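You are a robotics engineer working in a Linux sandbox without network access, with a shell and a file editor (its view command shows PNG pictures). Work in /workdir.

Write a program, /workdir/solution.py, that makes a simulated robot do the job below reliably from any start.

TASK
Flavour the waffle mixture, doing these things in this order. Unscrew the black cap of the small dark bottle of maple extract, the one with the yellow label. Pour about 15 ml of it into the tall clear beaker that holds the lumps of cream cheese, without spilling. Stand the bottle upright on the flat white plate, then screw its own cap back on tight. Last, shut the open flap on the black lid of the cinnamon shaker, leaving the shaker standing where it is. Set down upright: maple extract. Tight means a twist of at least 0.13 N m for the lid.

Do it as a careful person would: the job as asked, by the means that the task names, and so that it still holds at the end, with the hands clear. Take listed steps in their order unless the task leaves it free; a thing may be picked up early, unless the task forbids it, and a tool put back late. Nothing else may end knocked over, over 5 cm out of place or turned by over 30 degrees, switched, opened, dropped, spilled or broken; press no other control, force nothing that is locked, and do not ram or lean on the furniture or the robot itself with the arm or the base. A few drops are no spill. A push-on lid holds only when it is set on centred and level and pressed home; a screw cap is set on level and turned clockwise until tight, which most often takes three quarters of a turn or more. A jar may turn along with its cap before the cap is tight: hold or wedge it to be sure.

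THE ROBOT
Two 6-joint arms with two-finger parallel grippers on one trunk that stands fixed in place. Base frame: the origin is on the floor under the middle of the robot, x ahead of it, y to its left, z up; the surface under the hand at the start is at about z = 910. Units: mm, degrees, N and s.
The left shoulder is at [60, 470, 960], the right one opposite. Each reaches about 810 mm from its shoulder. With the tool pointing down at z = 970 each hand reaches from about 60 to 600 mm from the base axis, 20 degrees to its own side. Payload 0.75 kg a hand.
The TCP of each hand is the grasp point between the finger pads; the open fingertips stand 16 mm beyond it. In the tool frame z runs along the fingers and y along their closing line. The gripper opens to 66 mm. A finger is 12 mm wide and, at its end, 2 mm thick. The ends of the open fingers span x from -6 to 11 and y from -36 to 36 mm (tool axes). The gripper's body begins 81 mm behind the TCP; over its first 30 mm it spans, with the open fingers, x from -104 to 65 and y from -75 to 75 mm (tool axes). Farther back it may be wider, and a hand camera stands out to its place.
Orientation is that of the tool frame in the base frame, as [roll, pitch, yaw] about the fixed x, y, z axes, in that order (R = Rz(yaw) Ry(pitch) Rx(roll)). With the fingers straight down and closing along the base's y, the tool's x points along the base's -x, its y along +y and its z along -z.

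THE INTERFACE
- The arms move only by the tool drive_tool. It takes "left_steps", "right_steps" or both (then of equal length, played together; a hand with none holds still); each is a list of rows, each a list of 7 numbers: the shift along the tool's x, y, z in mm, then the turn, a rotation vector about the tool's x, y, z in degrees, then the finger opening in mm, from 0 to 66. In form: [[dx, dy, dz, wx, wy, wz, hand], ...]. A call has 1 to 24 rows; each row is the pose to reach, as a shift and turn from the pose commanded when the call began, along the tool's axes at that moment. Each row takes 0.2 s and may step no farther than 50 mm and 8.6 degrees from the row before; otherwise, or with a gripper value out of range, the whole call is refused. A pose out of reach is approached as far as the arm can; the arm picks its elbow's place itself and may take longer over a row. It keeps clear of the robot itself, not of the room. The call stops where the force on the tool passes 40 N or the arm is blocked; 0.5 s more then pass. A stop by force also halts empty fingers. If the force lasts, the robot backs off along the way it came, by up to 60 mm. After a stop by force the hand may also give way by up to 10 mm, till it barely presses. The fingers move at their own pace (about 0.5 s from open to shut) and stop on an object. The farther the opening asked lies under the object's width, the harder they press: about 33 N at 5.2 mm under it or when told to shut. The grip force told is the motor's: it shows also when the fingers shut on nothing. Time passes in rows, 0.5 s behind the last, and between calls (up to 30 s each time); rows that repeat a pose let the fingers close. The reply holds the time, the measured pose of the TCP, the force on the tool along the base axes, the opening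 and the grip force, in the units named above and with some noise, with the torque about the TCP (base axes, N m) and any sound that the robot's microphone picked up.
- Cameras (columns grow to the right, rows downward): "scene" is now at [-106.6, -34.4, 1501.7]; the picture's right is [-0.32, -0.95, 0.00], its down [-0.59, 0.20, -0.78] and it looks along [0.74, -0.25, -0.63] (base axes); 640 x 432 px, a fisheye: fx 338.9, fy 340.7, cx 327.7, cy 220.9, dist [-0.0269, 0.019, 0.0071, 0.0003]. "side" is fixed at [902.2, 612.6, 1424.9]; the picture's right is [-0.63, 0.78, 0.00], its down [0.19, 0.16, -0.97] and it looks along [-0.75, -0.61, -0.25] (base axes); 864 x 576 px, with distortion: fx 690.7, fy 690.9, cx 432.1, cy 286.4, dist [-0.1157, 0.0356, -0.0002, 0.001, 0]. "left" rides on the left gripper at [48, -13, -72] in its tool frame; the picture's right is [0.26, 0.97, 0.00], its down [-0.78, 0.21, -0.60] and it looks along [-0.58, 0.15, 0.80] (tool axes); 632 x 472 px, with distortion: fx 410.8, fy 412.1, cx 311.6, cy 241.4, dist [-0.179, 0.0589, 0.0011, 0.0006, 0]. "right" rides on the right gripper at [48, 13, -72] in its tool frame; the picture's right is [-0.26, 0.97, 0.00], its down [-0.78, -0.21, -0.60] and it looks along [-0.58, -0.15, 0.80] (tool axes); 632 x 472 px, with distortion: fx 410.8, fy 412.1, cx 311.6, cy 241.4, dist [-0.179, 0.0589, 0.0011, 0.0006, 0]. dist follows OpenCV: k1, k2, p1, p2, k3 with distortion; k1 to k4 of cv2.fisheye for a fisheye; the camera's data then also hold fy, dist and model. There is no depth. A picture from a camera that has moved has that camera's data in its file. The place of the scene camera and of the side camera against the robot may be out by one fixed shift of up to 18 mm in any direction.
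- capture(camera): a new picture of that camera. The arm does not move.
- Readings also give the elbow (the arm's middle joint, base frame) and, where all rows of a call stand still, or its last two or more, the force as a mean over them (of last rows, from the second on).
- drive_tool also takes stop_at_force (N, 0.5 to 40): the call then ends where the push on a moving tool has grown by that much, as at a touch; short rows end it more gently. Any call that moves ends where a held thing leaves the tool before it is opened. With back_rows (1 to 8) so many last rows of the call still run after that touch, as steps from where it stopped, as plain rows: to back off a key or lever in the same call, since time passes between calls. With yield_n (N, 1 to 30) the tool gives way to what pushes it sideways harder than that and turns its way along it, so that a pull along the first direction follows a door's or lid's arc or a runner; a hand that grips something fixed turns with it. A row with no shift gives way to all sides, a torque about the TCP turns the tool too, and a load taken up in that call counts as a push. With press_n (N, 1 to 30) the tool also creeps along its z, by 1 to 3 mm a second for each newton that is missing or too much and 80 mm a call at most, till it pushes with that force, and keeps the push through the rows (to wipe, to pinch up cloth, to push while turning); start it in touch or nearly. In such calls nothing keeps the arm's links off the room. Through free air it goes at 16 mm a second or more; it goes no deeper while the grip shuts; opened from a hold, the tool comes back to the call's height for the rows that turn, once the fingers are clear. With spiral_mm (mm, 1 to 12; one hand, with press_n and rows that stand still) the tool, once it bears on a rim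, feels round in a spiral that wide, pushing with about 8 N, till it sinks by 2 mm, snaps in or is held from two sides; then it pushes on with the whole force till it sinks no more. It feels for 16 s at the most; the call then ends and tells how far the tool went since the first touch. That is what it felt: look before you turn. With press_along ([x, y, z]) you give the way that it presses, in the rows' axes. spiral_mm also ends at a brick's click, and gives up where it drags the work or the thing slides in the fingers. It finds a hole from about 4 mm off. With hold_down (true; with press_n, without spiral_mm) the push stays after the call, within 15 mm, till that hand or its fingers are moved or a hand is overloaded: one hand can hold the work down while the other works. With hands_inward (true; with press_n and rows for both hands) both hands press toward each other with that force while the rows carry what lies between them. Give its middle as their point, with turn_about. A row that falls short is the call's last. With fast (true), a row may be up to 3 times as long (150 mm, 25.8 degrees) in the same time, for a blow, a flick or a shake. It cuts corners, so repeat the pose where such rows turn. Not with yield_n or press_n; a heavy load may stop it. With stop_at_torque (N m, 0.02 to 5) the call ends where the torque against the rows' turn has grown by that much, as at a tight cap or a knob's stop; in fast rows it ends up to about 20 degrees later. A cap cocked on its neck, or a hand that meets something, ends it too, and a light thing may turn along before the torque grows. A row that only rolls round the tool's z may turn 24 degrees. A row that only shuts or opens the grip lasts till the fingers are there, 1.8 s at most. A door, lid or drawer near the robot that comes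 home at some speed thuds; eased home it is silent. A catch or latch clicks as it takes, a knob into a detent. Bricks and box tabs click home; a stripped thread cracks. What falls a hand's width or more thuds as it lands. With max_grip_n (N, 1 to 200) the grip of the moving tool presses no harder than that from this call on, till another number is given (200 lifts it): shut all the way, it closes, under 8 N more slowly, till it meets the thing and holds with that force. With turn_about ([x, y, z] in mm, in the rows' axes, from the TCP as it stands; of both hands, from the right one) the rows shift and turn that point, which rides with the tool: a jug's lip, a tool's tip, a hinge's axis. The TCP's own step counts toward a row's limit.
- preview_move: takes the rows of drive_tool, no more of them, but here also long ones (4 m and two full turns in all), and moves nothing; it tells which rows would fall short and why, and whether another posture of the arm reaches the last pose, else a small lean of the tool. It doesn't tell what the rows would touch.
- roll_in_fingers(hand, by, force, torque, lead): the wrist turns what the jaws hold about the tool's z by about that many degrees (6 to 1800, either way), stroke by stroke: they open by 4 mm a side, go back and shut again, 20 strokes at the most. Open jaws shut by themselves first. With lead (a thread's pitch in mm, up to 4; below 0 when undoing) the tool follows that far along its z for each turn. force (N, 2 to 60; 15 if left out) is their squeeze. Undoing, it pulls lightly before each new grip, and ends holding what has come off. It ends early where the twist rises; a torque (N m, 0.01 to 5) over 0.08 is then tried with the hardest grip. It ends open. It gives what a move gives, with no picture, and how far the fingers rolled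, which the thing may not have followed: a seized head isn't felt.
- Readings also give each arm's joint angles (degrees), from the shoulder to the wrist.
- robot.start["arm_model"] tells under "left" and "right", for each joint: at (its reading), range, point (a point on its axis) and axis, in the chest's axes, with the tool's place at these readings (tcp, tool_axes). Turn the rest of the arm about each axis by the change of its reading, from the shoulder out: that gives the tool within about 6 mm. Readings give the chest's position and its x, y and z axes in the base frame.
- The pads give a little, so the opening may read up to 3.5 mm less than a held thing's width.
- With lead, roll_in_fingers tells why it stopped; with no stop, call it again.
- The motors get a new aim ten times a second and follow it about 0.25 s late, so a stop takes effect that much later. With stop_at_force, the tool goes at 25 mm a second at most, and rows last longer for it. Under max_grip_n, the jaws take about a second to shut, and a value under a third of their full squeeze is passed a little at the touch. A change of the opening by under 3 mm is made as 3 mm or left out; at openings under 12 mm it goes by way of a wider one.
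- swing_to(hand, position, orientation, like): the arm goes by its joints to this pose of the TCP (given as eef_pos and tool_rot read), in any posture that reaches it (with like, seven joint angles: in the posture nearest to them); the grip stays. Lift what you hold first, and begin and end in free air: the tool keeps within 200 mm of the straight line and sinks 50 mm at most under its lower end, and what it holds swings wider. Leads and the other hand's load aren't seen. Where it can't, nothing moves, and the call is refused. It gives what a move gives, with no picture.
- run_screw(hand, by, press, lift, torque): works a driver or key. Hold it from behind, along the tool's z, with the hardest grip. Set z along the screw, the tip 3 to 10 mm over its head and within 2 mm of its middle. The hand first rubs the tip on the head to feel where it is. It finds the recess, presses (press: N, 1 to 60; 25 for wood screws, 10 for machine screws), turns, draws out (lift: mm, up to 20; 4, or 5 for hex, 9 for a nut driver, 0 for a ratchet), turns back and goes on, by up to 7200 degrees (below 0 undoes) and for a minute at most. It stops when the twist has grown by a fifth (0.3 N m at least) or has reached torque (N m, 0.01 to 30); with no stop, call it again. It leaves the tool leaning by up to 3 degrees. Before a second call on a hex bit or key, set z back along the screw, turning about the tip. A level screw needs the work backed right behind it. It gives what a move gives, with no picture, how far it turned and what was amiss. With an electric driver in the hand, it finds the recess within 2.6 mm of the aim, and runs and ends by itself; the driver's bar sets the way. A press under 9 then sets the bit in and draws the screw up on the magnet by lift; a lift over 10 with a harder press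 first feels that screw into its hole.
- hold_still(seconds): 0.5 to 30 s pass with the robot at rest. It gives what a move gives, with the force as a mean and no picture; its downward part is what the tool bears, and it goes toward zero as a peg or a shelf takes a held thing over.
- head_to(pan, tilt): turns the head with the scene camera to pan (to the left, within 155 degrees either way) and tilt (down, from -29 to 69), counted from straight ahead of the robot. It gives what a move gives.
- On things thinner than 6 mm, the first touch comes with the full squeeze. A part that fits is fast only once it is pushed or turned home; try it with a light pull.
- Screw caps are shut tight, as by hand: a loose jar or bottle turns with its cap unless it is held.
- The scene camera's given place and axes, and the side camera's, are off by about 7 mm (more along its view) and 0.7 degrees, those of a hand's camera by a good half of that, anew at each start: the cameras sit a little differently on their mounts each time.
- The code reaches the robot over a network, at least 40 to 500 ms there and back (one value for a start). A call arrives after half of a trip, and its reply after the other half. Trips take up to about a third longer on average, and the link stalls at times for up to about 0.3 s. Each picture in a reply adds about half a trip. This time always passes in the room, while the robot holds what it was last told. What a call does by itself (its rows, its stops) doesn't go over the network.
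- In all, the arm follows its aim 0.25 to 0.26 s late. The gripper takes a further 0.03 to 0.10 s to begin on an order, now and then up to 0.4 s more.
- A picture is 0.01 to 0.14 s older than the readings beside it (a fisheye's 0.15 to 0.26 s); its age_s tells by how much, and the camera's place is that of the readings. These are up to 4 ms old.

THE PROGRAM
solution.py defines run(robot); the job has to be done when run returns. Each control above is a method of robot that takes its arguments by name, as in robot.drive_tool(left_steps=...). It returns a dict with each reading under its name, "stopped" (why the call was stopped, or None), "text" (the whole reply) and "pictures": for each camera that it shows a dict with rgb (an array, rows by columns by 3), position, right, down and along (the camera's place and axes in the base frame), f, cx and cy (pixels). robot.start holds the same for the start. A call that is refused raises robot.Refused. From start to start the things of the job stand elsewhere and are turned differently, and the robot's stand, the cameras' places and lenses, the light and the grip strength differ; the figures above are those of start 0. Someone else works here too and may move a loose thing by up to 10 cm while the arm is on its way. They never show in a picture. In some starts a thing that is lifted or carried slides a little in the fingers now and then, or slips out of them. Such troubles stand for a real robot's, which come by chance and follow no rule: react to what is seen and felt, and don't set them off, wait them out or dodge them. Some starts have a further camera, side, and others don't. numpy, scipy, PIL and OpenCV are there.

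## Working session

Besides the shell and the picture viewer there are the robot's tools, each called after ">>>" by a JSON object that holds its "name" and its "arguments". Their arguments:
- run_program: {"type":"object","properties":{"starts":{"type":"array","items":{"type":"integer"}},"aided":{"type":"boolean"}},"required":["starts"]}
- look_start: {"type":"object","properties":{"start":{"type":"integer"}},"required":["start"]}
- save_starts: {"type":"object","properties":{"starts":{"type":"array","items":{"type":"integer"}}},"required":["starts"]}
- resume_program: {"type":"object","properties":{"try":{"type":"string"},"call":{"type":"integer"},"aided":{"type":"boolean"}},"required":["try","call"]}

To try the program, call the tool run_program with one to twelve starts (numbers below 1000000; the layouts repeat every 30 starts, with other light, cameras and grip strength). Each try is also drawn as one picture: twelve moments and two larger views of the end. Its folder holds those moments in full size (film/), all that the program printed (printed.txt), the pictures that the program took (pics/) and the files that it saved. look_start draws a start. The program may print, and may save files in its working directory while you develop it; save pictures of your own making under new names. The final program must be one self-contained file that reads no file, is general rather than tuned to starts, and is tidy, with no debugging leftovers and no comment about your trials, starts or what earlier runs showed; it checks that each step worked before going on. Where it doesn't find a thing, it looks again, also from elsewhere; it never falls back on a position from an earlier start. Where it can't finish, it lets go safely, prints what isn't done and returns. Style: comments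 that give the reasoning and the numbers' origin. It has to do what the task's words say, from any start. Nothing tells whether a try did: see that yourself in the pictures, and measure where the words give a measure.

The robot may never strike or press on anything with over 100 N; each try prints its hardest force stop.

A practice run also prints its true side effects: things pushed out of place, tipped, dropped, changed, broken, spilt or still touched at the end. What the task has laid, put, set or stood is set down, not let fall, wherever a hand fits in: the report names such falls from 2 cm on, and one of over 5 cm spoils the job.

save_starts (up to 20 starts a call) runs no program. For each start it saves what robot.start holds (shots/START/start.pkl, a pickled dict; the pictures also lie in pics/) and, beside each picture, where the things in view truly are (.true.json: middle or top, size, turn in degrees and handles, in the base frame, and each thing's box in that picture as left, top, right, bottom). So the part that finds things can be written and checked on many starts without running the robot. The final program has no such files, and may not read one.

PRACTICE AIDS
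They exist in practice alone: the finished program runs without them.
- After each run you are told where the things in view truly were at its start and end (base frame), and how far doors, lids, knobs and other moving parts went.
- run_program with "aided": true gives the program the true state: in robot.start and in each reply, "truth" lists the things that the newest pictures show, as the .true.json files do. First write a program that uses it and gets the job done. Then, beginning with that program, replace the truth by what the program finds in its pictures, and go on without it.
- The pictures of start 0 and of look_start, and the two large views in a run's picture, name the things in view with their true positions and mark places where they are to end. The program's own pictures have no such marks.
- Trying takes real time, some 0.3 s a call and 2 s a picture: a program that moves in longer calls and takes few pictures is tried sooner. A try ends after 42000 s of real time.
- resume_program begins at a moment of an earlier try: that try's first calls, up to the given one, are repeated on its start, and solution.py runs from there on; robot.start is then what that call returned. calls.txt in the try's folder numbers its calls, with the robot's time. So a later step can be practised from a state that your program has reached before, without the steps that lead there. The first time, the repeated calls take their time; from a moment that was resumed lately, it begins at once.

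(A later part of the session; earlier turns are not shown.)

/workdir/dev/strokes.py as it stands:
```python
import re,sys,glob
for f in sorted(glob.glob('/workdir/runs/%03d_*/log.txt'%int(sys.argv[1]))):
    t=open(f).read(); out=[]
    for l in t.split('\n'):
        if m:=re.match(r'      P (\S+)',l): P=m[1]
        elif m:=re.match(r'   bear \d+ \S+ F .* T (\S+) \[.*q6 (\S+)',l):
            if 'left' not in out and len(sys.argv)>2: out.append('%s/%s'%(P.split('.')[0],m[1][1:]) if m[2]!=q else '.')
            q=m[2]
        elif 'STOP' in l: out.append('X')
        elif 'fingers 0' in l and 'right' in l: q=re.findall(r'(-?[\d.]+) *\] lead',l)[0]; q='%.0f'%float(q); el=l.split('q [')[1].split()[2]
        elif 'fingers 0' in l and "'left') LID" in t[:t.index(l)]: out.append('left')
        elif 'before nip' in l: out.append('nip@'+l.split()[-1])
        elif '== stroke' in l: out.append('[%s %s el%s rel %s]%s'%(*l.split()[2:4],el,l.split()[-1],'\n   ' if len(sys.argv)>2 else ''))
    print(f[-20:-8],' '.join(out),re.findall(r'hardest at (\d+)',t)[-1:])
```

>>> {"name": "run_program", "arguments": {"starts": [54,84,114,55,85,58,50,51,52,56,57,59], "aided": true}}

```text
start 54: the program ran to its end; ended at 609 s after 519 calls; force stops 1, the hardest at 40 N; side effects: none; picture: runs/075_start54/film.png
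truly, at the start (base frame, mm): maple extract bottle middle [479.0, -46.0, 955.0], turned -179.0 degrees; mixing beaker middle [529.0, 135.0, 1005.0], turned -67.0 degrees; side plate middle [552.0, -226.0, 920.0], turned 43.0 degrees; cinnamon shaker flap middle [579.0, 280.0, 1055.0], turned to 88.0 degrees (shut 0.0, open 110.0); cinnamon shaker cap middle [580.0, 280.0, 1029.0], turned -90.0 degrees; cinnamon shaker middle [580.0, 280.0, 972.0], turned -90.0 degrees; cream cheese slice middle [515.0, 130.0, 971.0]
truly, at the end (base frame, mm): maple extract bottle middle [527.0, -232.0, 962.0], turned -47.0 degrees; mixing beaker middle [529.0, 135.0, 1005.0], turned -67.0 degrees; side plate middle [552.0, -226.0, 920.0], turned 42.0 degrees; cinnamon shaker flap middle [566.0, 280.0, 1041.0], turned to -0.0 degrees (shut 0.0, open 110.0); lid middle [527.0, -232.0, 1002.0], turned 34.0 degrees; cinnamon shaker cap middle [580.0, 280.0, 1029.0], turned -90.0 degrees; cinnamon shaker middle [580.0, 280.0, 972.0], turned -90.0 degrees; cream cheese slice middle [515.0, 130.0, 971.0]
truly, parts that move: cinnamon shaker flap turns from 0 (shut) to 110 (open) degrees: 88 at the start, -0 to 88 on the way, -0 at the end; blender button slides from 0 (shut) to 3 (open) mm: -0 at the start, -0 to -0 on the way, -0 at the end; left gadget drawer slides from 0 (shut) to 360 (open) mm: 0 at the start, 0 to 0 on the way, 0 at the end; cutlery drawer slides from 0 (shut) to 360 (open) mm: 0 at the start, 0 to 0 on the way, 0 at the end; right gadget drawer slides from 0 (shut) to 360 (open) mm: 0 at the start, 0 to 0 on the way, 0 at the end

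start 84: the program ran to its end; ended at 597 s after 540 calls; force stops 2, the hardest at 40 N; side effects: none; picture: runs/075_start84/film.png
truly, at the start (base frame, mm): maple extract bottle middle [479.0, -46.0, 955.0], turned -179.0 degrees; mixing beaker middle [529.0, 135.0, 1005.0], turned -67.0 degrees; side plate middle [552.0, -226.0, 920.0], turned 43.0 degrees; cinnamon shaker flap middle [579.0, 280.0, 1055.0], turned to 88.0 degrees (shut 0.0, open 110.0); cinnamon shaker cap middle [580.0, 280.0, 1029.0], turned -90.0 degrees; cinnamon shaker middle [580.0, 280.0, 972.0], turned -90.0 degrees; cream cheese slice middle [515.0, 130.0, 971.0]
truly, at the end (base frame, mm): maple extract bottle middle [513.0, -215.0, 962.0], turned -37.0 degrees; mixing beaker middle [529.0, 135.0, 1005.0], turned -67.0 degrees; side plate middle [552.0, -226.0, 920.0], turned 43.0 degrees; cinnamon shaker flap middle [566.0, 280.0, 1041.0], turned to -0.0 degrees (shut 0.0, open 110.0); cinnamon shaker cap middle [580.0, 280.0, 1029.0], turned -90.0 degrees; lid middle [513.0, -215.0, 1002.0], turned 14.0 degrees; cinnamon shaker middle [580.0, 280.0, 972.0], turned -90.0 degrees; cream cheese slice middle [515.0, 130.0, 971.0]
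truly, parts that move: cinnamon shaker flap turns from 0 (shut) to 110 (open) degrees: 88 at the start, -0 to 88 on the way, -0 at the end; blender button slides from 0 (shut) to 3 (open) mm: -0 at the start, -0 to -0 on the way, -0 at the end; left gadget drawer slides from 0 (shut) to 360 (open) mm: 0 at the start, 0 to 0 on the way, 0 at the end; cutlery drawer slides from 0 (shut) to 360 (open) mm: 0 at the start, 0 to 0 on the way, 0 at the end; right gadget drawer slides from 0 (shut) to 360 (open) mm: 0 at the start, 0 to 0 on the way, 0 at the end

start 114: the program ran to its end; ended at 835 s after 647 calls; force stops 2, the hardest at 40 N; side effects: none; picture: runs/075_start114/film.png
truly, at the start (base frame, mm): maple extract bottle middle [479.0, -46.0, 955.0], turned -179.0 degrees; mixing beaker middle [529.0, 135.0, 1005.0], turned -67.0 degrees; side plate middle [552.0, -226.0, 920.0], turned 43.0 degrees; cinnamon shaker flap middle [579.0, 280.0, 1055.0], turned to 88.0 degrees (shut 0.0, open 110.0); cinnamon shaker cap middle [580.0, 280.0, 1029.0], turned -90.0 degrees; cinnamon shaker middle [580.0, 280.0, 972.0], turned -90.0 degrees; cream cheese slice middle [515.0, 130.0, 971.0]
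truly, at the end (base frame, mm): maple extract bottle middle [535.0, -234.0, 962.0], turned -39.0 degrees; mixing beaker middle [529.0, 135.0, 1005.0], turned -67.0 degrees; side plate middle [552.0, -226.0, 920.0], turned 42.0 degrees; cinnamon shaker flap middle [566.0, 280.0, 1041.0], turned to -0.0 degrees (shut 0.0, open 110.0); cinnamon shaker cap middle [580.0, 280.0, 1029.0], turned -90.0 degrees; lid middle [535.0, -234.0, 1002.0], turned 28.0 degrees; cinnamon shaker middle [580.0, 280.0, 972.0], turned -90.0 degrees; cream cheese slice middle [515.0, 130.0, 971.0]
truly, parts that move: cinnamon shaker flap turns from 0 (shut) to 110 (open) degrees: 88 at the start, -0 to 88 on the way, -0 at the end; blender button slides from 0 (shut) to 3 (open) mm: -0 at the start, -0 to -0 on the way, -0 at the end; left gadget drawer slides from 0 (shut) to 360 (open) mm: 0 at the start, 0 to 0 on the way, 0 at the end; cutlery drawer slides from 0 (shut) to 360 (open) mm: 0 at the start, 0 to 0 on the way, 0 at the end; right gadget drawer slides from 0 (shut) to 360 (open) mm: 0 at the start, 0 to 0 on the way, 0 at the end

start 55: the program ran to its end; ended at 461 s after 379 calls; force stops 1, the hardest at 40 N; side effects: none; picture: runs/075_start55/film.png
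truly, at the start (base frame, mm): maple extract bottle middle [535.0, 8.0, 955.0], turned -65.0 degrees; mixing beaker middle [442.0, 131.0, 1005.0], turned -52.0 degrees; side plate middle [421.0, -250.0, 920.0], turned 94.0 degrees; cinnamon shaker flap middle [429.0, 330.0, 1055.0], turned to 88.0 degrees (shut 0.0, open 110.0); cinnamon shaker cap middle [430.0, 330.0, 1029.0], turned -90.0 degrees; cinnamon shaker middle [430.0, 330.0, 972.0], turned -90.0 degrees; cereal bowl middle [614.0, 527.0, 962.0], turned -90.0 degrees; blender beater disc middle [625.0, -367.0, 940.0], turned to -0.0 degrees (shut 0.0, open 360.0); tongs middle [564.0, -281.0, 925.0], turned -90.0 degrees; cream cheese slice middle [431.0, 122.0, 971.0]; cream cheese lump middle [440.0, 134.0, 939.0]
truly, at the end (base frame, mm): maple extract bottle middle [414.0, -248.0, 962.0], turned 89.0 degrees; mixing beaker middle [442.0, 131.0, 1005.0], turned -52.0 degrees; side plate middle [421.0, -250.0, 920.0], turned 94.0 degrees; cinnamon shaker flap middle [417.0, 330.0, 1041.0], turned to -0.0 degrees (shut 0.0, open 110.0); cinnamon shaker cap middle [431.0, 330.0, 1029.0], turned -90.0 degrees; cinnamon shaker middle [431.0, 330.0, 972.0], turned -90.0 degrees; lid middle [414.0, -248.0, 1002.0], turned 143.0 degrees; cereal bowl middle [614.0, 527.0, 962.0], turned -90.0 degrees; tongs middle [564.0, -281.0, 925.0], turned -90.0 degrees; blender beater disc middle [625.0, -367.0, 940.0], turned to -0.0 degrees (shut 0.0, open 360.0); cream cheese slice middle [431.0, 122.0, 971.0]; cream cheese lump middle [440.0, 134.0, 939.0]
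truly, parts that move: cinnamon shaker flap turns from 0 (shut) to 110 (open) degrees: 88 at the start, -0 to 91.9 on the way, -0 at the end; blender beater disc turns from 0 (shut) to 360 (open) degrees: -0 at the start, -0 to -0 on the way, -0 at the end; blender button slides from 0 (shut) to 3 (open) mm: -0 at the start, -0 to -0 on the way, -0 at the end; left gadget drawer slides from 0 (shut) to 360 (open) mm: 0 at the start, 0 to 0 on the way, 0 at the end; right gadget drawer slides from 0 (shut) to 360 (open) mm: 0 at the start, 0 to 0 on the way, 0 at the end; cutlery drawer slides from 0 (shut) to 360 (open) mm: 0 at the start, 0 to 0 on the way, 0 at the end

start 85: the program ran to its end; ended at 447 s after 342 calls; force stops 2, the hardest at 42 N; side effects: none; picture: runs/075_start85/film.png
truly, at the start (base frame, mm): maple extract bottle middle [535.0, 8.0, 955.0], turned -65.0 degrees; mixing beaker middle [442.0, 131.0, 1005.0], turned -52.0 degrees; side plate middle [421.0, -250.0, 920.0], turned 94.0 degrees; cinnamon shaker flap middle [429.0, 330.0, 1055.0], turned to 88.0 degrees (shut 0.0, open 110.0); cinnamon shaker cap middle [430.0, 330.0, 1029.0], turned -90.0 degrees; cinnamon shaker middle [430.0, 330.0, 972.0], turned -90.0 degrees; cereal bowl middle [614.0, 527.0, 962.0], turned -90.0 degrees; blender beater disc middle [625.0, -367.0, 940.0], turned to -0.0 degrees (shut 0.0, open 360.0); tongs middle [564.0, -281.0, 925.0], turned -90.0 degrees; cream cheese slice middle [431.0, 122.0, 971.0]; cream cheese lump middle [440.0, 134.0, 939.0]
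truly, at the end (base frame, mm): maple extract bottle middle [425.0, -250.0, 962.0], turned 88.0 degrees; mixing beaker middle [442.0, 131.0, 1005.0], turned -52.0 degrees; side plate middle [421.0, -250.0, 920.0], turned 94.0 degrees; cinnamon shaker flap middle [416.0, 330.0, 1041.0], turned to -0.0 degrees (shut 0.0, open 110.0); cinnamon shaker cap middle [430.0, 330.0, 1029.0], turned -90.0 degrees; cinnamon shaker middle [430.0, 330.0, 972.0], turned -90.0 degrees; lid middle [425.0, -250.0, 1002.0], turned 145.0 degrees; cereal bowl middle [614.0, 527.0, 962.0], turned -90.0 degrees; blender beater disc middle [625.0, -367.0, 940.0], turned to -0.0 degrees (shut 0.0, open 360.0); tongs middle [564.0, -281.0, 925.0], turned -90.0 degrees; cream cheese slice middle [431.0, 122.0, 971.0]; cream cheese lump middle [440.0, 134.0, 939.0]
truly, parts that move: cinnamon shaker flap turns from 0 (shut) to 110 (open) degrees: 88 at the start, -0 to 91.4 on the way, -0 at the end; blender beater disc turns from 0 (shut) to 360 (open) degrees: -0 at the start, -0 to -0 on the way, -0 at the end; blender button slides from 0 (shut) to 3 (open) mm: -0 at the start, -0 to -0 on the way, -0 at the end; left gadget drawer slides from 0 (shut) to 360 (open) mm: 0 at the start, 0 to 0 on the way, 0 at the end; right gadget drawer slides from 0 (shut) to 360 (open) mm: 0 at the start, 0 to 0 on the way, 0 at the end; cutlery drawer slides from 0 (shut) to 360 (open) mm: 0 at the start, 0 to 0 on the way, 0 at the end

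start 58: the program ran to its end; ended at 500 s after 367 calls; force stops 3, the hardest at 40 N; side effects: none; picture: runs/075_start58/film.png
truly, at the start (base frame, mm): maple extract bottle middle [341.0, -112.0, 955.0], turned 177.0 degrees; mixing beaker middle [403.0, 7.0, 1005.0], turned 89.0 degrees; side plate middle [340.0, -251.0, 920.0], turned -179.0 degrees; cinnamon shaker flap middle [379.0, 130.0, 1055.0], turned to 88.0 degrees (shut 0.0, open 110.0); tongs middle [514.0, -481.0, 925.0], turned -90.0 degrees; cereal bowl middle [564.0, 327.0, 962.0], turned -90.0 degrees; blender beater disc middle [575.0, -567.0, 940.0], turned to -0.0 degrees (shut 0.0, open 360.0); cinnamon shaker cap middle [380.0, 130.0, 1029.0], turned -90.0 degrees; stick blender middle [575.0, -391.0, 940.0], turned -90.0 degrees; blender button middle [575.0, -282.0, 969.0], slid to -0.0 (shut 0.0, open 3.0); lid middle [341.0, -112.0, 995.0], turned 177.0 degrees; cinnamon shaker middle [380.0, 130.0, 972.0], turned -90.0 degrees; left gadget drawer middle [447.0, -343.0, 758.0], slid to 0.0 (shut 0.0, open 360.0)
truly, at the end (base frame, mm): maple extract bottle middle [331.0, -251.0, 962.0], turned -36.0 degrees; mixing beaker middle [403.0, 7.0, 1005.0], turned 89.0 degrees; side plate middle [340.0, -251.0, 920.0], turned -179.0 degrees; cinnamon shaker flap middle [366.0, 130.0, 1041.0], turned to -0.0 degrees (shut 0.0, open 110.0); lid middle [331.0, -251.0, 1002.0], turned 22.0 degrees; tongs middle [514.0, -481.0, 925.0], turned -90.0 degrees; cereal bowl middle [564.0, 327.0, 962.0], turned -90.0 degrees; blender beater disc middle [575.0, -567.0, 940.0], turned to -0.0 degrees (shut 0.0, open 360.0); cinnamon shaker cap middle [380.0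, 130.0, 1029.0], turned -90.0 degrees; stick blender middle [575.0, -391.0, 940.0], turned -90.0 degrees; blender button middle [575.0, -282.0, 969.0], slid to -0.0 (shut 0.0, open 3.0); cinnamon shaker middle [380.0, 130.0, 972.0], turned -90.0 degrees
truly, parts that move: cinnamon shaker flap turns from 0 (shut) to 110 (open) degrees: 88 at the start, -0 to 88 on the way, -0 at the end; blender beater disc turns from 0 (shut) to 360 (open) degrees: -0 at the start, -0 to -0 on the way, -0 at the end; blender button slides from 0 (shut) to 3 (open) mm: -0 at the start, -0 to -0 on the way, -0 at the end; left gadget drawer slides from 0 (shut) to 360 (open) mm: 0 at the start, 0 to 0 on the way, 0 at the end; cutlery drawer slides from 0 (shut) to 360 (open) mm: 0 at the start, 0 to 0 on the way, 0 at the end; right gadget drawer slides from 0 (shut) to 360 (open) mm: 0 at the start, 0 to 0 on the way, 0 at the end

start 50: the program ran to its end; ended at 376 s after 293 calls; force stops 2, the hardest at 40 N; side effects: none; picture: runs/075_start50/film.png
truly, at the start (base frame, mm): maple extract bottle middle [415.0, -137.0, 955.0], turned 50.0 degrees; mixing beaker middle [383.0, 33.0, 1005.0], turned 106.0 degrees; side plate middle [354.0, -367.0, 920.0], turned -158.0 degrees; cinnamon shaker flap middle [379.0, 180.0, 1055.0], turned to 88.0 degrees (shut 0.0, open 110.0); tongs middle [514.0, -431.0, 925.0], turned -90.0 degrees; cinnamon shaker cap middle [380.0, 180.0, 1029.0], turned -90.0 degrees; cereal bowl middle [564.0, 377.0, 962.0], turned -90.0 degrees; cinnamon shaker middle [380.0, 180.0, 972.0], turned -90.0 degrees; lid middle [415.0, -137.0, 995.0], turned 50.0 degrees; stick blender middle [575.0, -341.0, 940.0],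 turned -90.0 degrees; blender button middle [575.0, -232.0, 969.0], slid to -0.0 (shut 0.0, open 3.0)
truly, at the end (base frame, mm): maple extract bottle middle [340.0, -346.0, 962.0], turned -177.0 degrees; mixing beaker middle [383.0, 33.0, 1005.0], turned 106.0 degrees; side plate middle [354.0, -367.0, 920.0], turned -158.0 degrees; cinnamon shaker flap middle [366.0, 180.0, 1041.0], turned to -0.0 degrees (shut 0.0, open 110.0); lid middle [340.0, -346.0, 1002.0], turned -126.0 degrees; tongs middle [514.0, -431.0, 925.0], turned -90.0 degrees; cinnamon shaker cap middle [380.0, 180.0, 1029.0], turned -90.0 degrees; cereal bowl middle [564.0, 377.0, 962.0], turned -90.0 degrees; cinnamon shaker middle [380.0, 180.0, 972.0], turned -90.0 degrees; stick blender middle [575.0, -341.0, 940.0], turned -90.0 degrees; blender button middle [575.0, -232.0, 969.0], slid to -0.0 (shut 0.0, open 3.0)
truly, parts that move: cinnamon shaker flap turns from 0 (shut) to 110 (open) degrees: 88 at the start, -0 to 88 on the way, -0 at the end; blender button slides from 0 (shut) to 3 (open) mm: -0 at the start, -0 to -0 on the way, -0 at the end; left gadget drawer slides from 0 (shut) to 360 (open) mm: 0 at the start, 0 to 0 on the way, 0 at the end; cutlery drawer slides from 0 (shut) to 360 (open) mm: 0 at the start, 0 to 0 on the way, 0 at the end; right gadget drawer slides from 0 (shut) to 360 (open) mm: 0 at the start, 0 to 0 on the way, 0 at the end

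start 51: the program ran to its end; ended at 464 s after 315 calls; force stops 2, the hardest at 40 N; side effects: none; picture: runs/075_start51/film.png
truly, at the start (base frame, mm): maple extract bottle middle [415.0, -130.0, 955.0], turned -16.0 degrees; mixing beaker middle [433.0, 71.0, 1005.0], turned 98.0 degrees; side plate middle [402.0, -390.0, 920.0], turned -146.0 degrees; cinnamon shaker flap middle [429.0, 180.0, 1055.0], turned to 88.0 degrees (shut 0.0, open 110.0); cinnamon shaker cap middle [430.0, 180.0, 1029.0], turned -90.0 degrees; tongs middle [564.0, -431.0, 925.0], turned -90.0 degrees; cinnamon shaker middle [430.0, 180.0, 972.0], turned -90.0 degrees; cereal bowl middle [614.0, 377.0, 962.0], turned -90.0 degrees; lid middle [415.0, -130.0, 995.0], turned -16.0 degrees; stick blender middle [625.0, -341.0, 940.0], turned -90.0 degrees; blender button middle [625.0, -232.0, 969.0], slid to -0.0 (shut 0.0, open 3.0)
truly, at the end (base frame, mm): maple extract bottle middle [404.0, -387.0, 962.0], turned -176.0 degrees; mixing beaker middle [433.0, 71.0, 1005.0], turned 98.0 degrees; side plate middle [402.0, -390.0, 920.0], turned -146.0 degrees; cinnamon shaker flap middle [416.0, 180.0, 1041.0], turned to -0.0 degrees (shut 0.0, open 110.0); lid middle [404.0, -387.0, 1002.0], turned -107.0 degrees; cinnamon shaker cap middle [430.0, 180.0, 1029.0], turned -90.0 degrees; tongs middle [564.0, -431.0, 925.0], turned -90.0 degrees; cinnamon shaker middle [430.0, 180.0, 972.0], turned -90.0 degrees; cereal bowl middle [614.0, 377.0, 962.0], turned -90.0 degrees; stick blender middle [625.0, -341.0, 940.0], turned -90.0 degrees; blender button middle [625.0, -232.0, 969.0], slid to -0.0 (shut 0.0, open 3.0)
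truly, parts that move: cinnamon shaker flap turns from 0 (shut) to 110 (open) degrees: 88 at the start, -0 to 88 on the way, -0 at the end; blender button slides from 0 (shut) to 3 (open) mm: -0 at the start, -0 to -0 on the way, -0 at the end; left gadget drawer slides from 0 (shut) to 360 (open) mm: 0 at the start, 0 to 0 on the way, 0 at the end; right gadget drawer slides from 0 (shut) to 360 (open) mm: 0 at the start, 0 to 0 on the way, 0 at the end; cutlery drawer slides from 0 (shut) to 360 (open) mm: 0 at the start, 0 to 0 on the way, 0 at the end

start 52: the program ran to its end; ended at 494 s after 390 calls; force stops 1, the hardest at 40 N; side effects: none; picture: runs/075_start52/film.png
truly, at the start (base frame, mm): maple extract bottle middle [346.0, -81.0, 955.0], turned -95.0 degrees; mixing beaker middle [339.0, 51.0, 1005.0], turned -153.0 degrees; side plate middle [335.0, -372.0, 920.0], turned -49.0 degrees; cinnamon shaker flap middle [379.0, 180.0, 1055.0], turned to 88.0 degrees (shut 0.0, open 110.0); tongs middle [514.0, -431.0, 925.0], turned -90.0 degrees; cinnamon shaker cap middle [380.0, 180.0, 1029.0], turned -90.0 degrees; cereal bowl middle [564.0, 377.0, 962.0], turned -90.0 degrees; cinnamon shaker middle [380.0, 180.0, 972.0], turned -90.0 degrees; stick blender middle [575.0, -341.0, 940.0], turned -90.0 degrees; blender button middle [575.0, -232.0, 969.0], slid to -0.0 (shut 0.0, open 3.0); lid middle [346.0, -81.0, 995.0], turned -95.0 degrees; cream cheese slice middle [332.0, 64.0, 971.0]
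truly, at the end (base frame, mm): maple extract bottle middle [336.0, -370.0, 962.0], turned 42.0 degrees; mixing beaker middle [339.0, 51.0, 1005.0], turned -153.0 degrees; side plate middle [335.0, -372.0, 920.0], turned -49.0 degrees; cinnamon shaker flap middle [366.0, 180.0, 1041.0], turned to -0.0 degrees (shut 0.0, open 110.0); lid middle [336.0, -370.0, 1002.0], turned 107.0 degrees; tongs middle [514.0, -431.0, 925.0], turned -90.0 degrees; cinnamon shaker cap middle [380.0, 180.0, 1029.0], turned -90.0 degrees; cereal bowl middle [564.0, 377.0, 962.0], turned -90.0 degrees; cinnamon shaker middle [380.0, 180.0, 972.0], turned -90.0 degrees; stick blender middle [575.0, -341.0, 940.0], turned -90.0 degrees; blender button middle [575.0, -232.0, 969.0], slid to -0.0 (shut 0.0, open 3.0); paper towel middle [640.0, -638.0, 911.0], its own corners [[503.0, -568.0, 911.0], [508.0, -718.0, 911.0], [777.0, -708.0, 911.0], [772.0, -558.0, 911.0]], 100% lying open; cream cheese slice middle [332.0, 64.0, 971.0]
truly, parts that move: cinnamon shaker flap turns from 0 (shut) to 110 (open) degrees: 88 at the start, -0 to 88 on the way, -0 at the end; blender button slides from 0 (shut) to 3 (open) mm: -0 at the start, -0 to -0 on the way, -0 at the end; left gadget drawer slides from 0 (shut) to 360 (open) mm: 0 at the start, 0 to 0 on the way, 0 at the end; cutlery drawer slides from 0 (shut) to 360 (open) mm: 0 at the start, 0 to 0 on the way, 0 at the end; right gadget drawer slides from 0 (shut) to 360 (open) mm: 0 at the start, 0 to 0 on the way, 0 at the end; cane syrup bottle flip lid turns from 0 (shut) to 150 (open) degrees: -0 at the start, -0 to -0 on the way, -0 at the end

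start 56: the program ran to its end; ended at 510 s after 375 calls; force stops 1, the hardest at 40 N; side effects: none; picture: runs/075_start56/film.png
truly, at the start (base frame, mm): maple extract bottle middle [415.0, -32.0, 955.0], turned 69.0 degrees; mixing beaker middle [407.0, 105.0, 1005.0], turned -35.0 degrees; side plate middle [384.0, -303.0, 920.0], turned -109.0 degrees; cinnamon shaker flap middle [429.0, 230.0, 1055.0], turned to 88.0 degrees (shut 0.0, open 110.0); cinnamon shaker cap middle [430.0, 230.0, 1029.0], turned -90.0 degrees; cinnamon shaker middle [430.0, 230.0, 972.0], turned -90.0 degrees; tongs middle [564.0, -381.0, 925.0], turned -90.0 degrees; cereal bowl middle [614.0, 427.0, 962.0], turned -90.0 degrees; cream cheese slice middle [399.0, 93.0, 971.0]; cream cheese lump middle [404.0, 107.0, 939.0]
truly, at the end (base frame, mm): maple extract bottle middle [381.0, -300.0, 962.0], turned -153.0 degrees; mixing beaker middle [407.0, 105.0, 1005.0], turned -35.0 degrees; side plate middle [384.0, -303.0, 920.0], turned -109.0 degrees; cinnamon shaker flap middle [416.0, 230.0, 1041.0], turned to -0.0 degrees (shut 0.0, open 110.0); lid middle [381.0, -300.0, 1002.0], turned -91.0 degrees; cinnamon shaker cap middle [430.0, 230.0, 1029.0], turned -90.0 degrees; cinnamon shaker middle [430.0, 230.0, 972.0], turned -90.0 degrees; cereal bowl middle [614.0, 427.0, 962.0], turned -90.0 degrees; tongs middle [564.0, -381.0, 925.0], turned -90.0 degrees; cream cheese slice middle [399.0, 93.0, 971.0]; cream cheese lump middle [404.0, 107.0, 939.0]
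truly, parts that move: cinnamon shaker flap turns from 0 (shut) to 110 (open) degrees: 88 at the start, -0 to 88 on the way, -0 at the end; blender button slides from 0 (shut) to 3 (open) mm: -0 at the start, -0 to -0 on the way, -0 at the end; left gadget drawer slides from 0 (shut) to 360 (open) mm: 0 at the start, 0 to 0 on the way, 0 at the end; cutlery drawer slides from 0 (shut) to 360 (open) mm: 0 at the start, 0 to 0 on the way, 0 at the end; right gadget drawer slides from 0 (shut) to 360 (open) mm: 0 at the start, 0 to 0 on the way, 0 at the end

start 57: the program ran to its end; ended at 600 s after 449 calls; force stops 1, the hardest at 40 N; side effects: none; picture: runs/075_start57/film.png
truly, at the start (base frame, mm): maple extract bottle middle [390.0, -70.0, 955.0], turned 139.0 degrees; mixing beaker middle [399.0, 64.0, 1005.0], turned 97.0 degrees; side plate middle [330.0, -260.0, 920.0], turned -145.0 degrees; cinnamon shaker flap middle [379.0, 180.0, 1055.0], turned to 88.0 degrees (shut 0.0, open 110.0); tongs middle [514.0, -431.0, 925.0], turned -90.0 degrees; cinnamon shaker cap middle [380.0, 180.0, 1029.0], turned -90.0 degrees; cereal bowl middle [564.0, 377.0, 962.0], turned -90.0 degrees; cinnamon shaker middle [380.0, 180.0, 972.0], turned -90.0 degrees; stick blender middle [575.0, -341.0, 940.0], turned -90.0 degrees; blender button middle [575.0, -232.0, 969.0], slid to -0.0 (shut 0.0, open 3.0); lid middle [390.0, -70.0, 995.0], turned 139.0 degrees
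truly, at the end (base frame, mm): maple extract bottle middle [336.0, -249.0, 962.0], turned -66.0 degrees; mixing beaker middle [399.0, 64.0, 1005.0], turned 97.0 degrees; side plate middle [330.0, -260.0, 920.0], turned -146.0 degrees; cinnamon shaker flap middle [366.0, 180.0, 1041.0], turned to -0.0 degrees (shut 0.0, open 110.0); lid middle [336.0, -249.0, 1002.0], turned 0.0 degrees; tongs middle [514.0, -431.0, 925.0], turned -90.0 degrees; cinnamon shaker cap middle [380.0, 180.0, 1029.0], turned -90.0 degrees; cereal bowl middle [564.0, 377.0, 962.0], turned -90.0 degrees; cinnamon shaker middle [380.0, 180.0, 972.0], turned -90.0 degrees; stick blender middle [575.0, -341.0, 940.0], turned -90.0 degrees; blender button middle [575.0, -232.0, 969.0], slid to -0.0 (shut 0.0, open 3.0)
truly, parts that move: cinnamon shaker flap turns from 0 (shut) to 110 (open) degrees: 88 at the start, -0 to 88 on the way, -0 at the end; blender button slides from 0 (shut) to 3 (open) mm: -0 at the start, -0 to -0 on the way, -0 at the end; left gadget drawer slides from 0 (shut) to 360 (open) mm: 0 at the start, 0 to 0 on the way, 0 at the end; cutlery drawer slides from 0 (shut) to 360 (open) mm: 0 at the start, 0 to 0 on the way, 0 at the end; right gadget drawer slides from 0 (shut) to 360 (open) mm: 0 at the start, 0 to 0 on the way, 0 at the end; blender beater disc turns from 0 (shut) to 360 (open) degrees: -0 at the start, -0 to -0 on the way, -0 at the end

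start 59: the program ran to its end; ended at 416 s after 334 calls; force stops 1, the hardest at 40 N; side effects: none; picture: runs/075_start59/film.png
truly, at the start (base frame, mm): maple extract bottle middle [464.0, -146.0, 955.0], turned -146.0 degrees; mixing beaker middle [345.0, 57.0, 1005.0], turned -170.0 degrees; side plate middle [365.0, -314.0, 920.0], turned 179.0 degrees; cinnamon shaker flap middle [379.0, 180.0, 1055.0], turned to 88.0 degrees (shut 0.0, open 110.0); tongs middle [514.0, -431.0, 925.0], turned -90.0 degrees; cinnamon shaker cap middle [380.0, 180.0, 1029.0], turned -90.0 degrees; cereal bowl middle [564.0, 377.0, 962.0], turned -90.0 degrees; cinnamon shaker middle [380.0, 180.0, 972.0], turned -90.0 degrees; lid middle [464.0, -146.0, 995.0], turned -146.0 degrees; stick blender middle [575.0, -341.0, 940.0], turned -90.0 degrees; blender button middle [575.0, -232.0, 969.0], slid to -0.0 (shut 0.0, open 3.0); cream cheese slice middle [343.0, 72.0, 971.0]
truly, at the end (base frame, mm): maple extract bottle middle [382.0, -333.0, 962.0], turned 20.0 degrees; mixing beaker middle [345.0, 57.0, 1005.0], turned -170.0 degrees; side plate middle [365.0, -314.0, 920.0], turned 179.0 degrees; cinnamon shaker flap middle [366.0, 180.0, 1041.0], turned to -0.0 degrees (shut 0.0, open 110.0); lid middle [382.0, -333.0, 1002.0], turned 88.0 degrees; cinnamon shaker cap middle [380.0, 180.0, 1029.0], turned -90.0 degrees; tongs middle [514.0, -431.0, 925.0], turned -90.0 degrees; cereal bowl middle [564.0, 377.0, 962.0], turned -90.0 degrees; cinnamon shaker middle [380.0, 180.0, 972.0], turned -90.0 degrees; stick blender middle [575.0, -341.0, 940.0], turned -90.0 degrees; blender button middle [575.0, -232.0, 969.0], slid to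 -0.0 (shut 0.0, open 3.0); cream cheese slice middle [343.0, 72.0, 971.0]
truly, parts that move: cinnamon shaker flap turns from 0 (shut) to 110 (open) degrees: 88 at the start, -0 to 88 on the way, -0 at the end; blender button slides from 0 (shut) to 3 (open) mm: -0 at the start, -0 to -0 on the way, -0 at the end; left gadget drawer slides from 0 (shut) to 360 (open) mm: 0 at the start, 0 to 0 on the way, 0 at the end; right gadget drawer slides from 0 (shut) to 360 (open) mm: 0 at the start, 0 to 0 on the way, 0 at the end; cutlery drawer slides from 0 (shut) to 360 (open) mm: 0 at the start, 0 to 0 on the way, 0 at the end
```

```bash
cd /workdir; ls; ls runs | tail -15; python3 dev/strokes.py 75 v | head -150
```

```text
__pycache__
dev
m1.png
m2.png
pics
runs
shots
solution.py
src
src_bak_0100
src_bak_0140
src_bak_0700
src_bak_1030
src_bak_1400
src_bak_1845
src_bak_2230
start0
tab.py
072_start84
073_start24
074_start24
075_start114
075_start50
075_start51
075_start52
075_start54
075_start55
075_start56
075_start57
075_start58
075_start59
075_start84
075_start85
075_start114 . . 11/.08 10/.04 13/.05 10/.0 11/.03 10/.09 13/.06 8/.06 . 12/.06 13/.08 [12.0 False el43.1 rel 81]
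    . . . 18/.13 21/.19 18/.16 18/.09 nip@77 X [18.8 True el44.5 rel 67]
    . . . 17/.11 19/.17 18/.17 17/.13 nip@68 X [18.4 True el43.1 rel 67]
    left ['40']
/075_start50 . 9/.07 12/.05 12/.06 12/.07 10/.02 13/.04 9/.06 . 8/.0 . 13/.14 11/.09 11/.14 [12.0 False el107.2 rel 71]
    . . . . 24/.26 27/.27 29/.24 26/.22 nip@51 X [27.0 True el108.9 rel 51]
    . . . 25/.23 25/.22 30/.21 26/.23 nip@51 X [27.0 True el108.9 rel 51]
    left ['40']
/075_start51 X . . 12/.06 11/.04 11/.07 10/.05 10/.03 10/.06 10/.03 12/.15 9/.09 10/.09 13/.12 [12.0 False el100.4 rel 81]
    . . . . 26/.27 28/.3 26/.24 26/.24 nip@69 X [27.0 True el100.4 rel 69]
    . . . 25/.25 26/.27 26/.22 26/.2 nip@69 X [27.0 True el99.9 rel 69]
    left ['40']
/075_start52 4/.06 . . 15/.01 12/.02 10/.02 9/0.01 11/.02 8/.02 11/.04 10/.04 8/.08 13/.04 12/.12 [12.0 False el112.3 rel 79]
    . . . 28/.19 27/.22 30/.15 25/.17 nip@68 [27.0 True el113.3 rel 68]
    . . . 25/.16 24/.2 26/.19 29/.19 nip@68 X [27.0 True el112.5 rel 65]
    left ['40']
/075_start54 X . . . 11/.03 13/.0 12/.04 13/.05 11/.03 10/.03 12/.04 10/.07 11/.13 12/.09 [12.0 False el44.8 rel 91]
    . . . 18/.13 18/.16 17/.1 19/.18 nip@85 [19.2 True el45.8 rel 82]
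    . . . 18/.16 18/.13 17/.04 18/.14 nip@81 X [18.8 True el44.4 rel 81]
    left ['40']
/075_start55 . . 10/.05 11/.08 10/.06 12/.02 12/.07 11/.1 10/.08 12/.12 10/.14 12/.18 [12.0 False el83.7 rel 72]
    . . . 27/.29 27/.27 26/.28 27/.27 nip@58 X [27.0 True el84.3 rel 55]
    . . . . 26/.27 28/.29 27/.28 26/.27 nip@54 [27.0 True el84.2 rel 54]
    left ['40']
/075_start56 . 13/.05 13/.07 7/.06 . 12/.05 11/.07 11/.06 9/.02 . 9/.05 . 11/.03 12/.15 16/.08 [12.0 False el92.9 rel 77]
    . . . 24/.22 27/.22 27/.21 25/.24 nip@63 X [27.0 True el93.9 rel 62]
    . . . 27/.27 26/.29 27/.28 28/.29 nip@62 [27.0 True el94.4 rel 62]
    left ['40']
/075_start57 . . . 13/.1 10/.03 9/.04 10/.04 12/.07 11/.08 10/.05 12/.07 13/.11 7/.07 [12.0 False el101. rel 79]
    . . . 24/.19 26/.24 26/.25 26/.22 nip@68 [27.0 True el101.6 rel 68]
    . . . . 26/.23 27/.25 27/.22 26/.26 nip@66 X [27.0 True el99.6 rel 66]
    left ['40']
/075_start58 . . 10/.08 12/.04 11/.04 12/.03 12/.05 11/.08 9/.03 . 8/.06 . 10/.13 10/.16 [12.0 False el97.7 rel 77]
    . . . 26/.23 26/.26 26/.24 27/.26 nip@64 X [27.0 True el99.4 rel 60]
    . . . . 26/.21 27/.28 X 5/0.01 . . . . 27/.21 26/.28 nip@59 X [27.0 True el99.5 rel 58]
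    left ['40']
/075_start59 . 13/.04 9/.08 . 15/.1 9/0.02 12/.03 8/.07 . 11/.09 10/.04 9/.05 11/.06 12/.08 [12.0 False el100.2 rel 84]
    11/0.01 . . 26/.25 24/.3 25/.23 26/.26 nip@71 [27.0 True el101.2 rel 71]
    . . 21/.1 . 30/.29 25/.22 26/.23 28/.28 nip@70 X [27.0 True el100.7 rel 68]
    left ['40']
/075_start84 . . 10/.04 10/.04 12/.01 10/0.01 11/.0 11/.03 10/0.02 12/.05 14/.11 13/.12 [12.0 False el42.5 rel 67]
    . . 17/.17 19/.18 16/.16 17/.15 nip@62 X [18.2 True el42.6 rel 52]
    . . . 18/.12 18/.16 16/.13 18/.2 nip@52 X [18.0 True el40.4 rel 50]
    left ['40']
/075_start85 . 10/.04 12/.07 10/.07 12/.1 9/.07 9/.13 9/.06 . 10/.11 11/.15 13/.12 [12.0 False el81.9 rel 77]
    . . . 24/.26 27/.25 25/.27 26/.25 nip@64 X [27.0 True el82.7 rel 61]
    10/.0 17/.04 . 26/.27 27/.26 28/.26 28/.32 nip@61 X [27.0 True el83. rel 57]
    left ['42']
```

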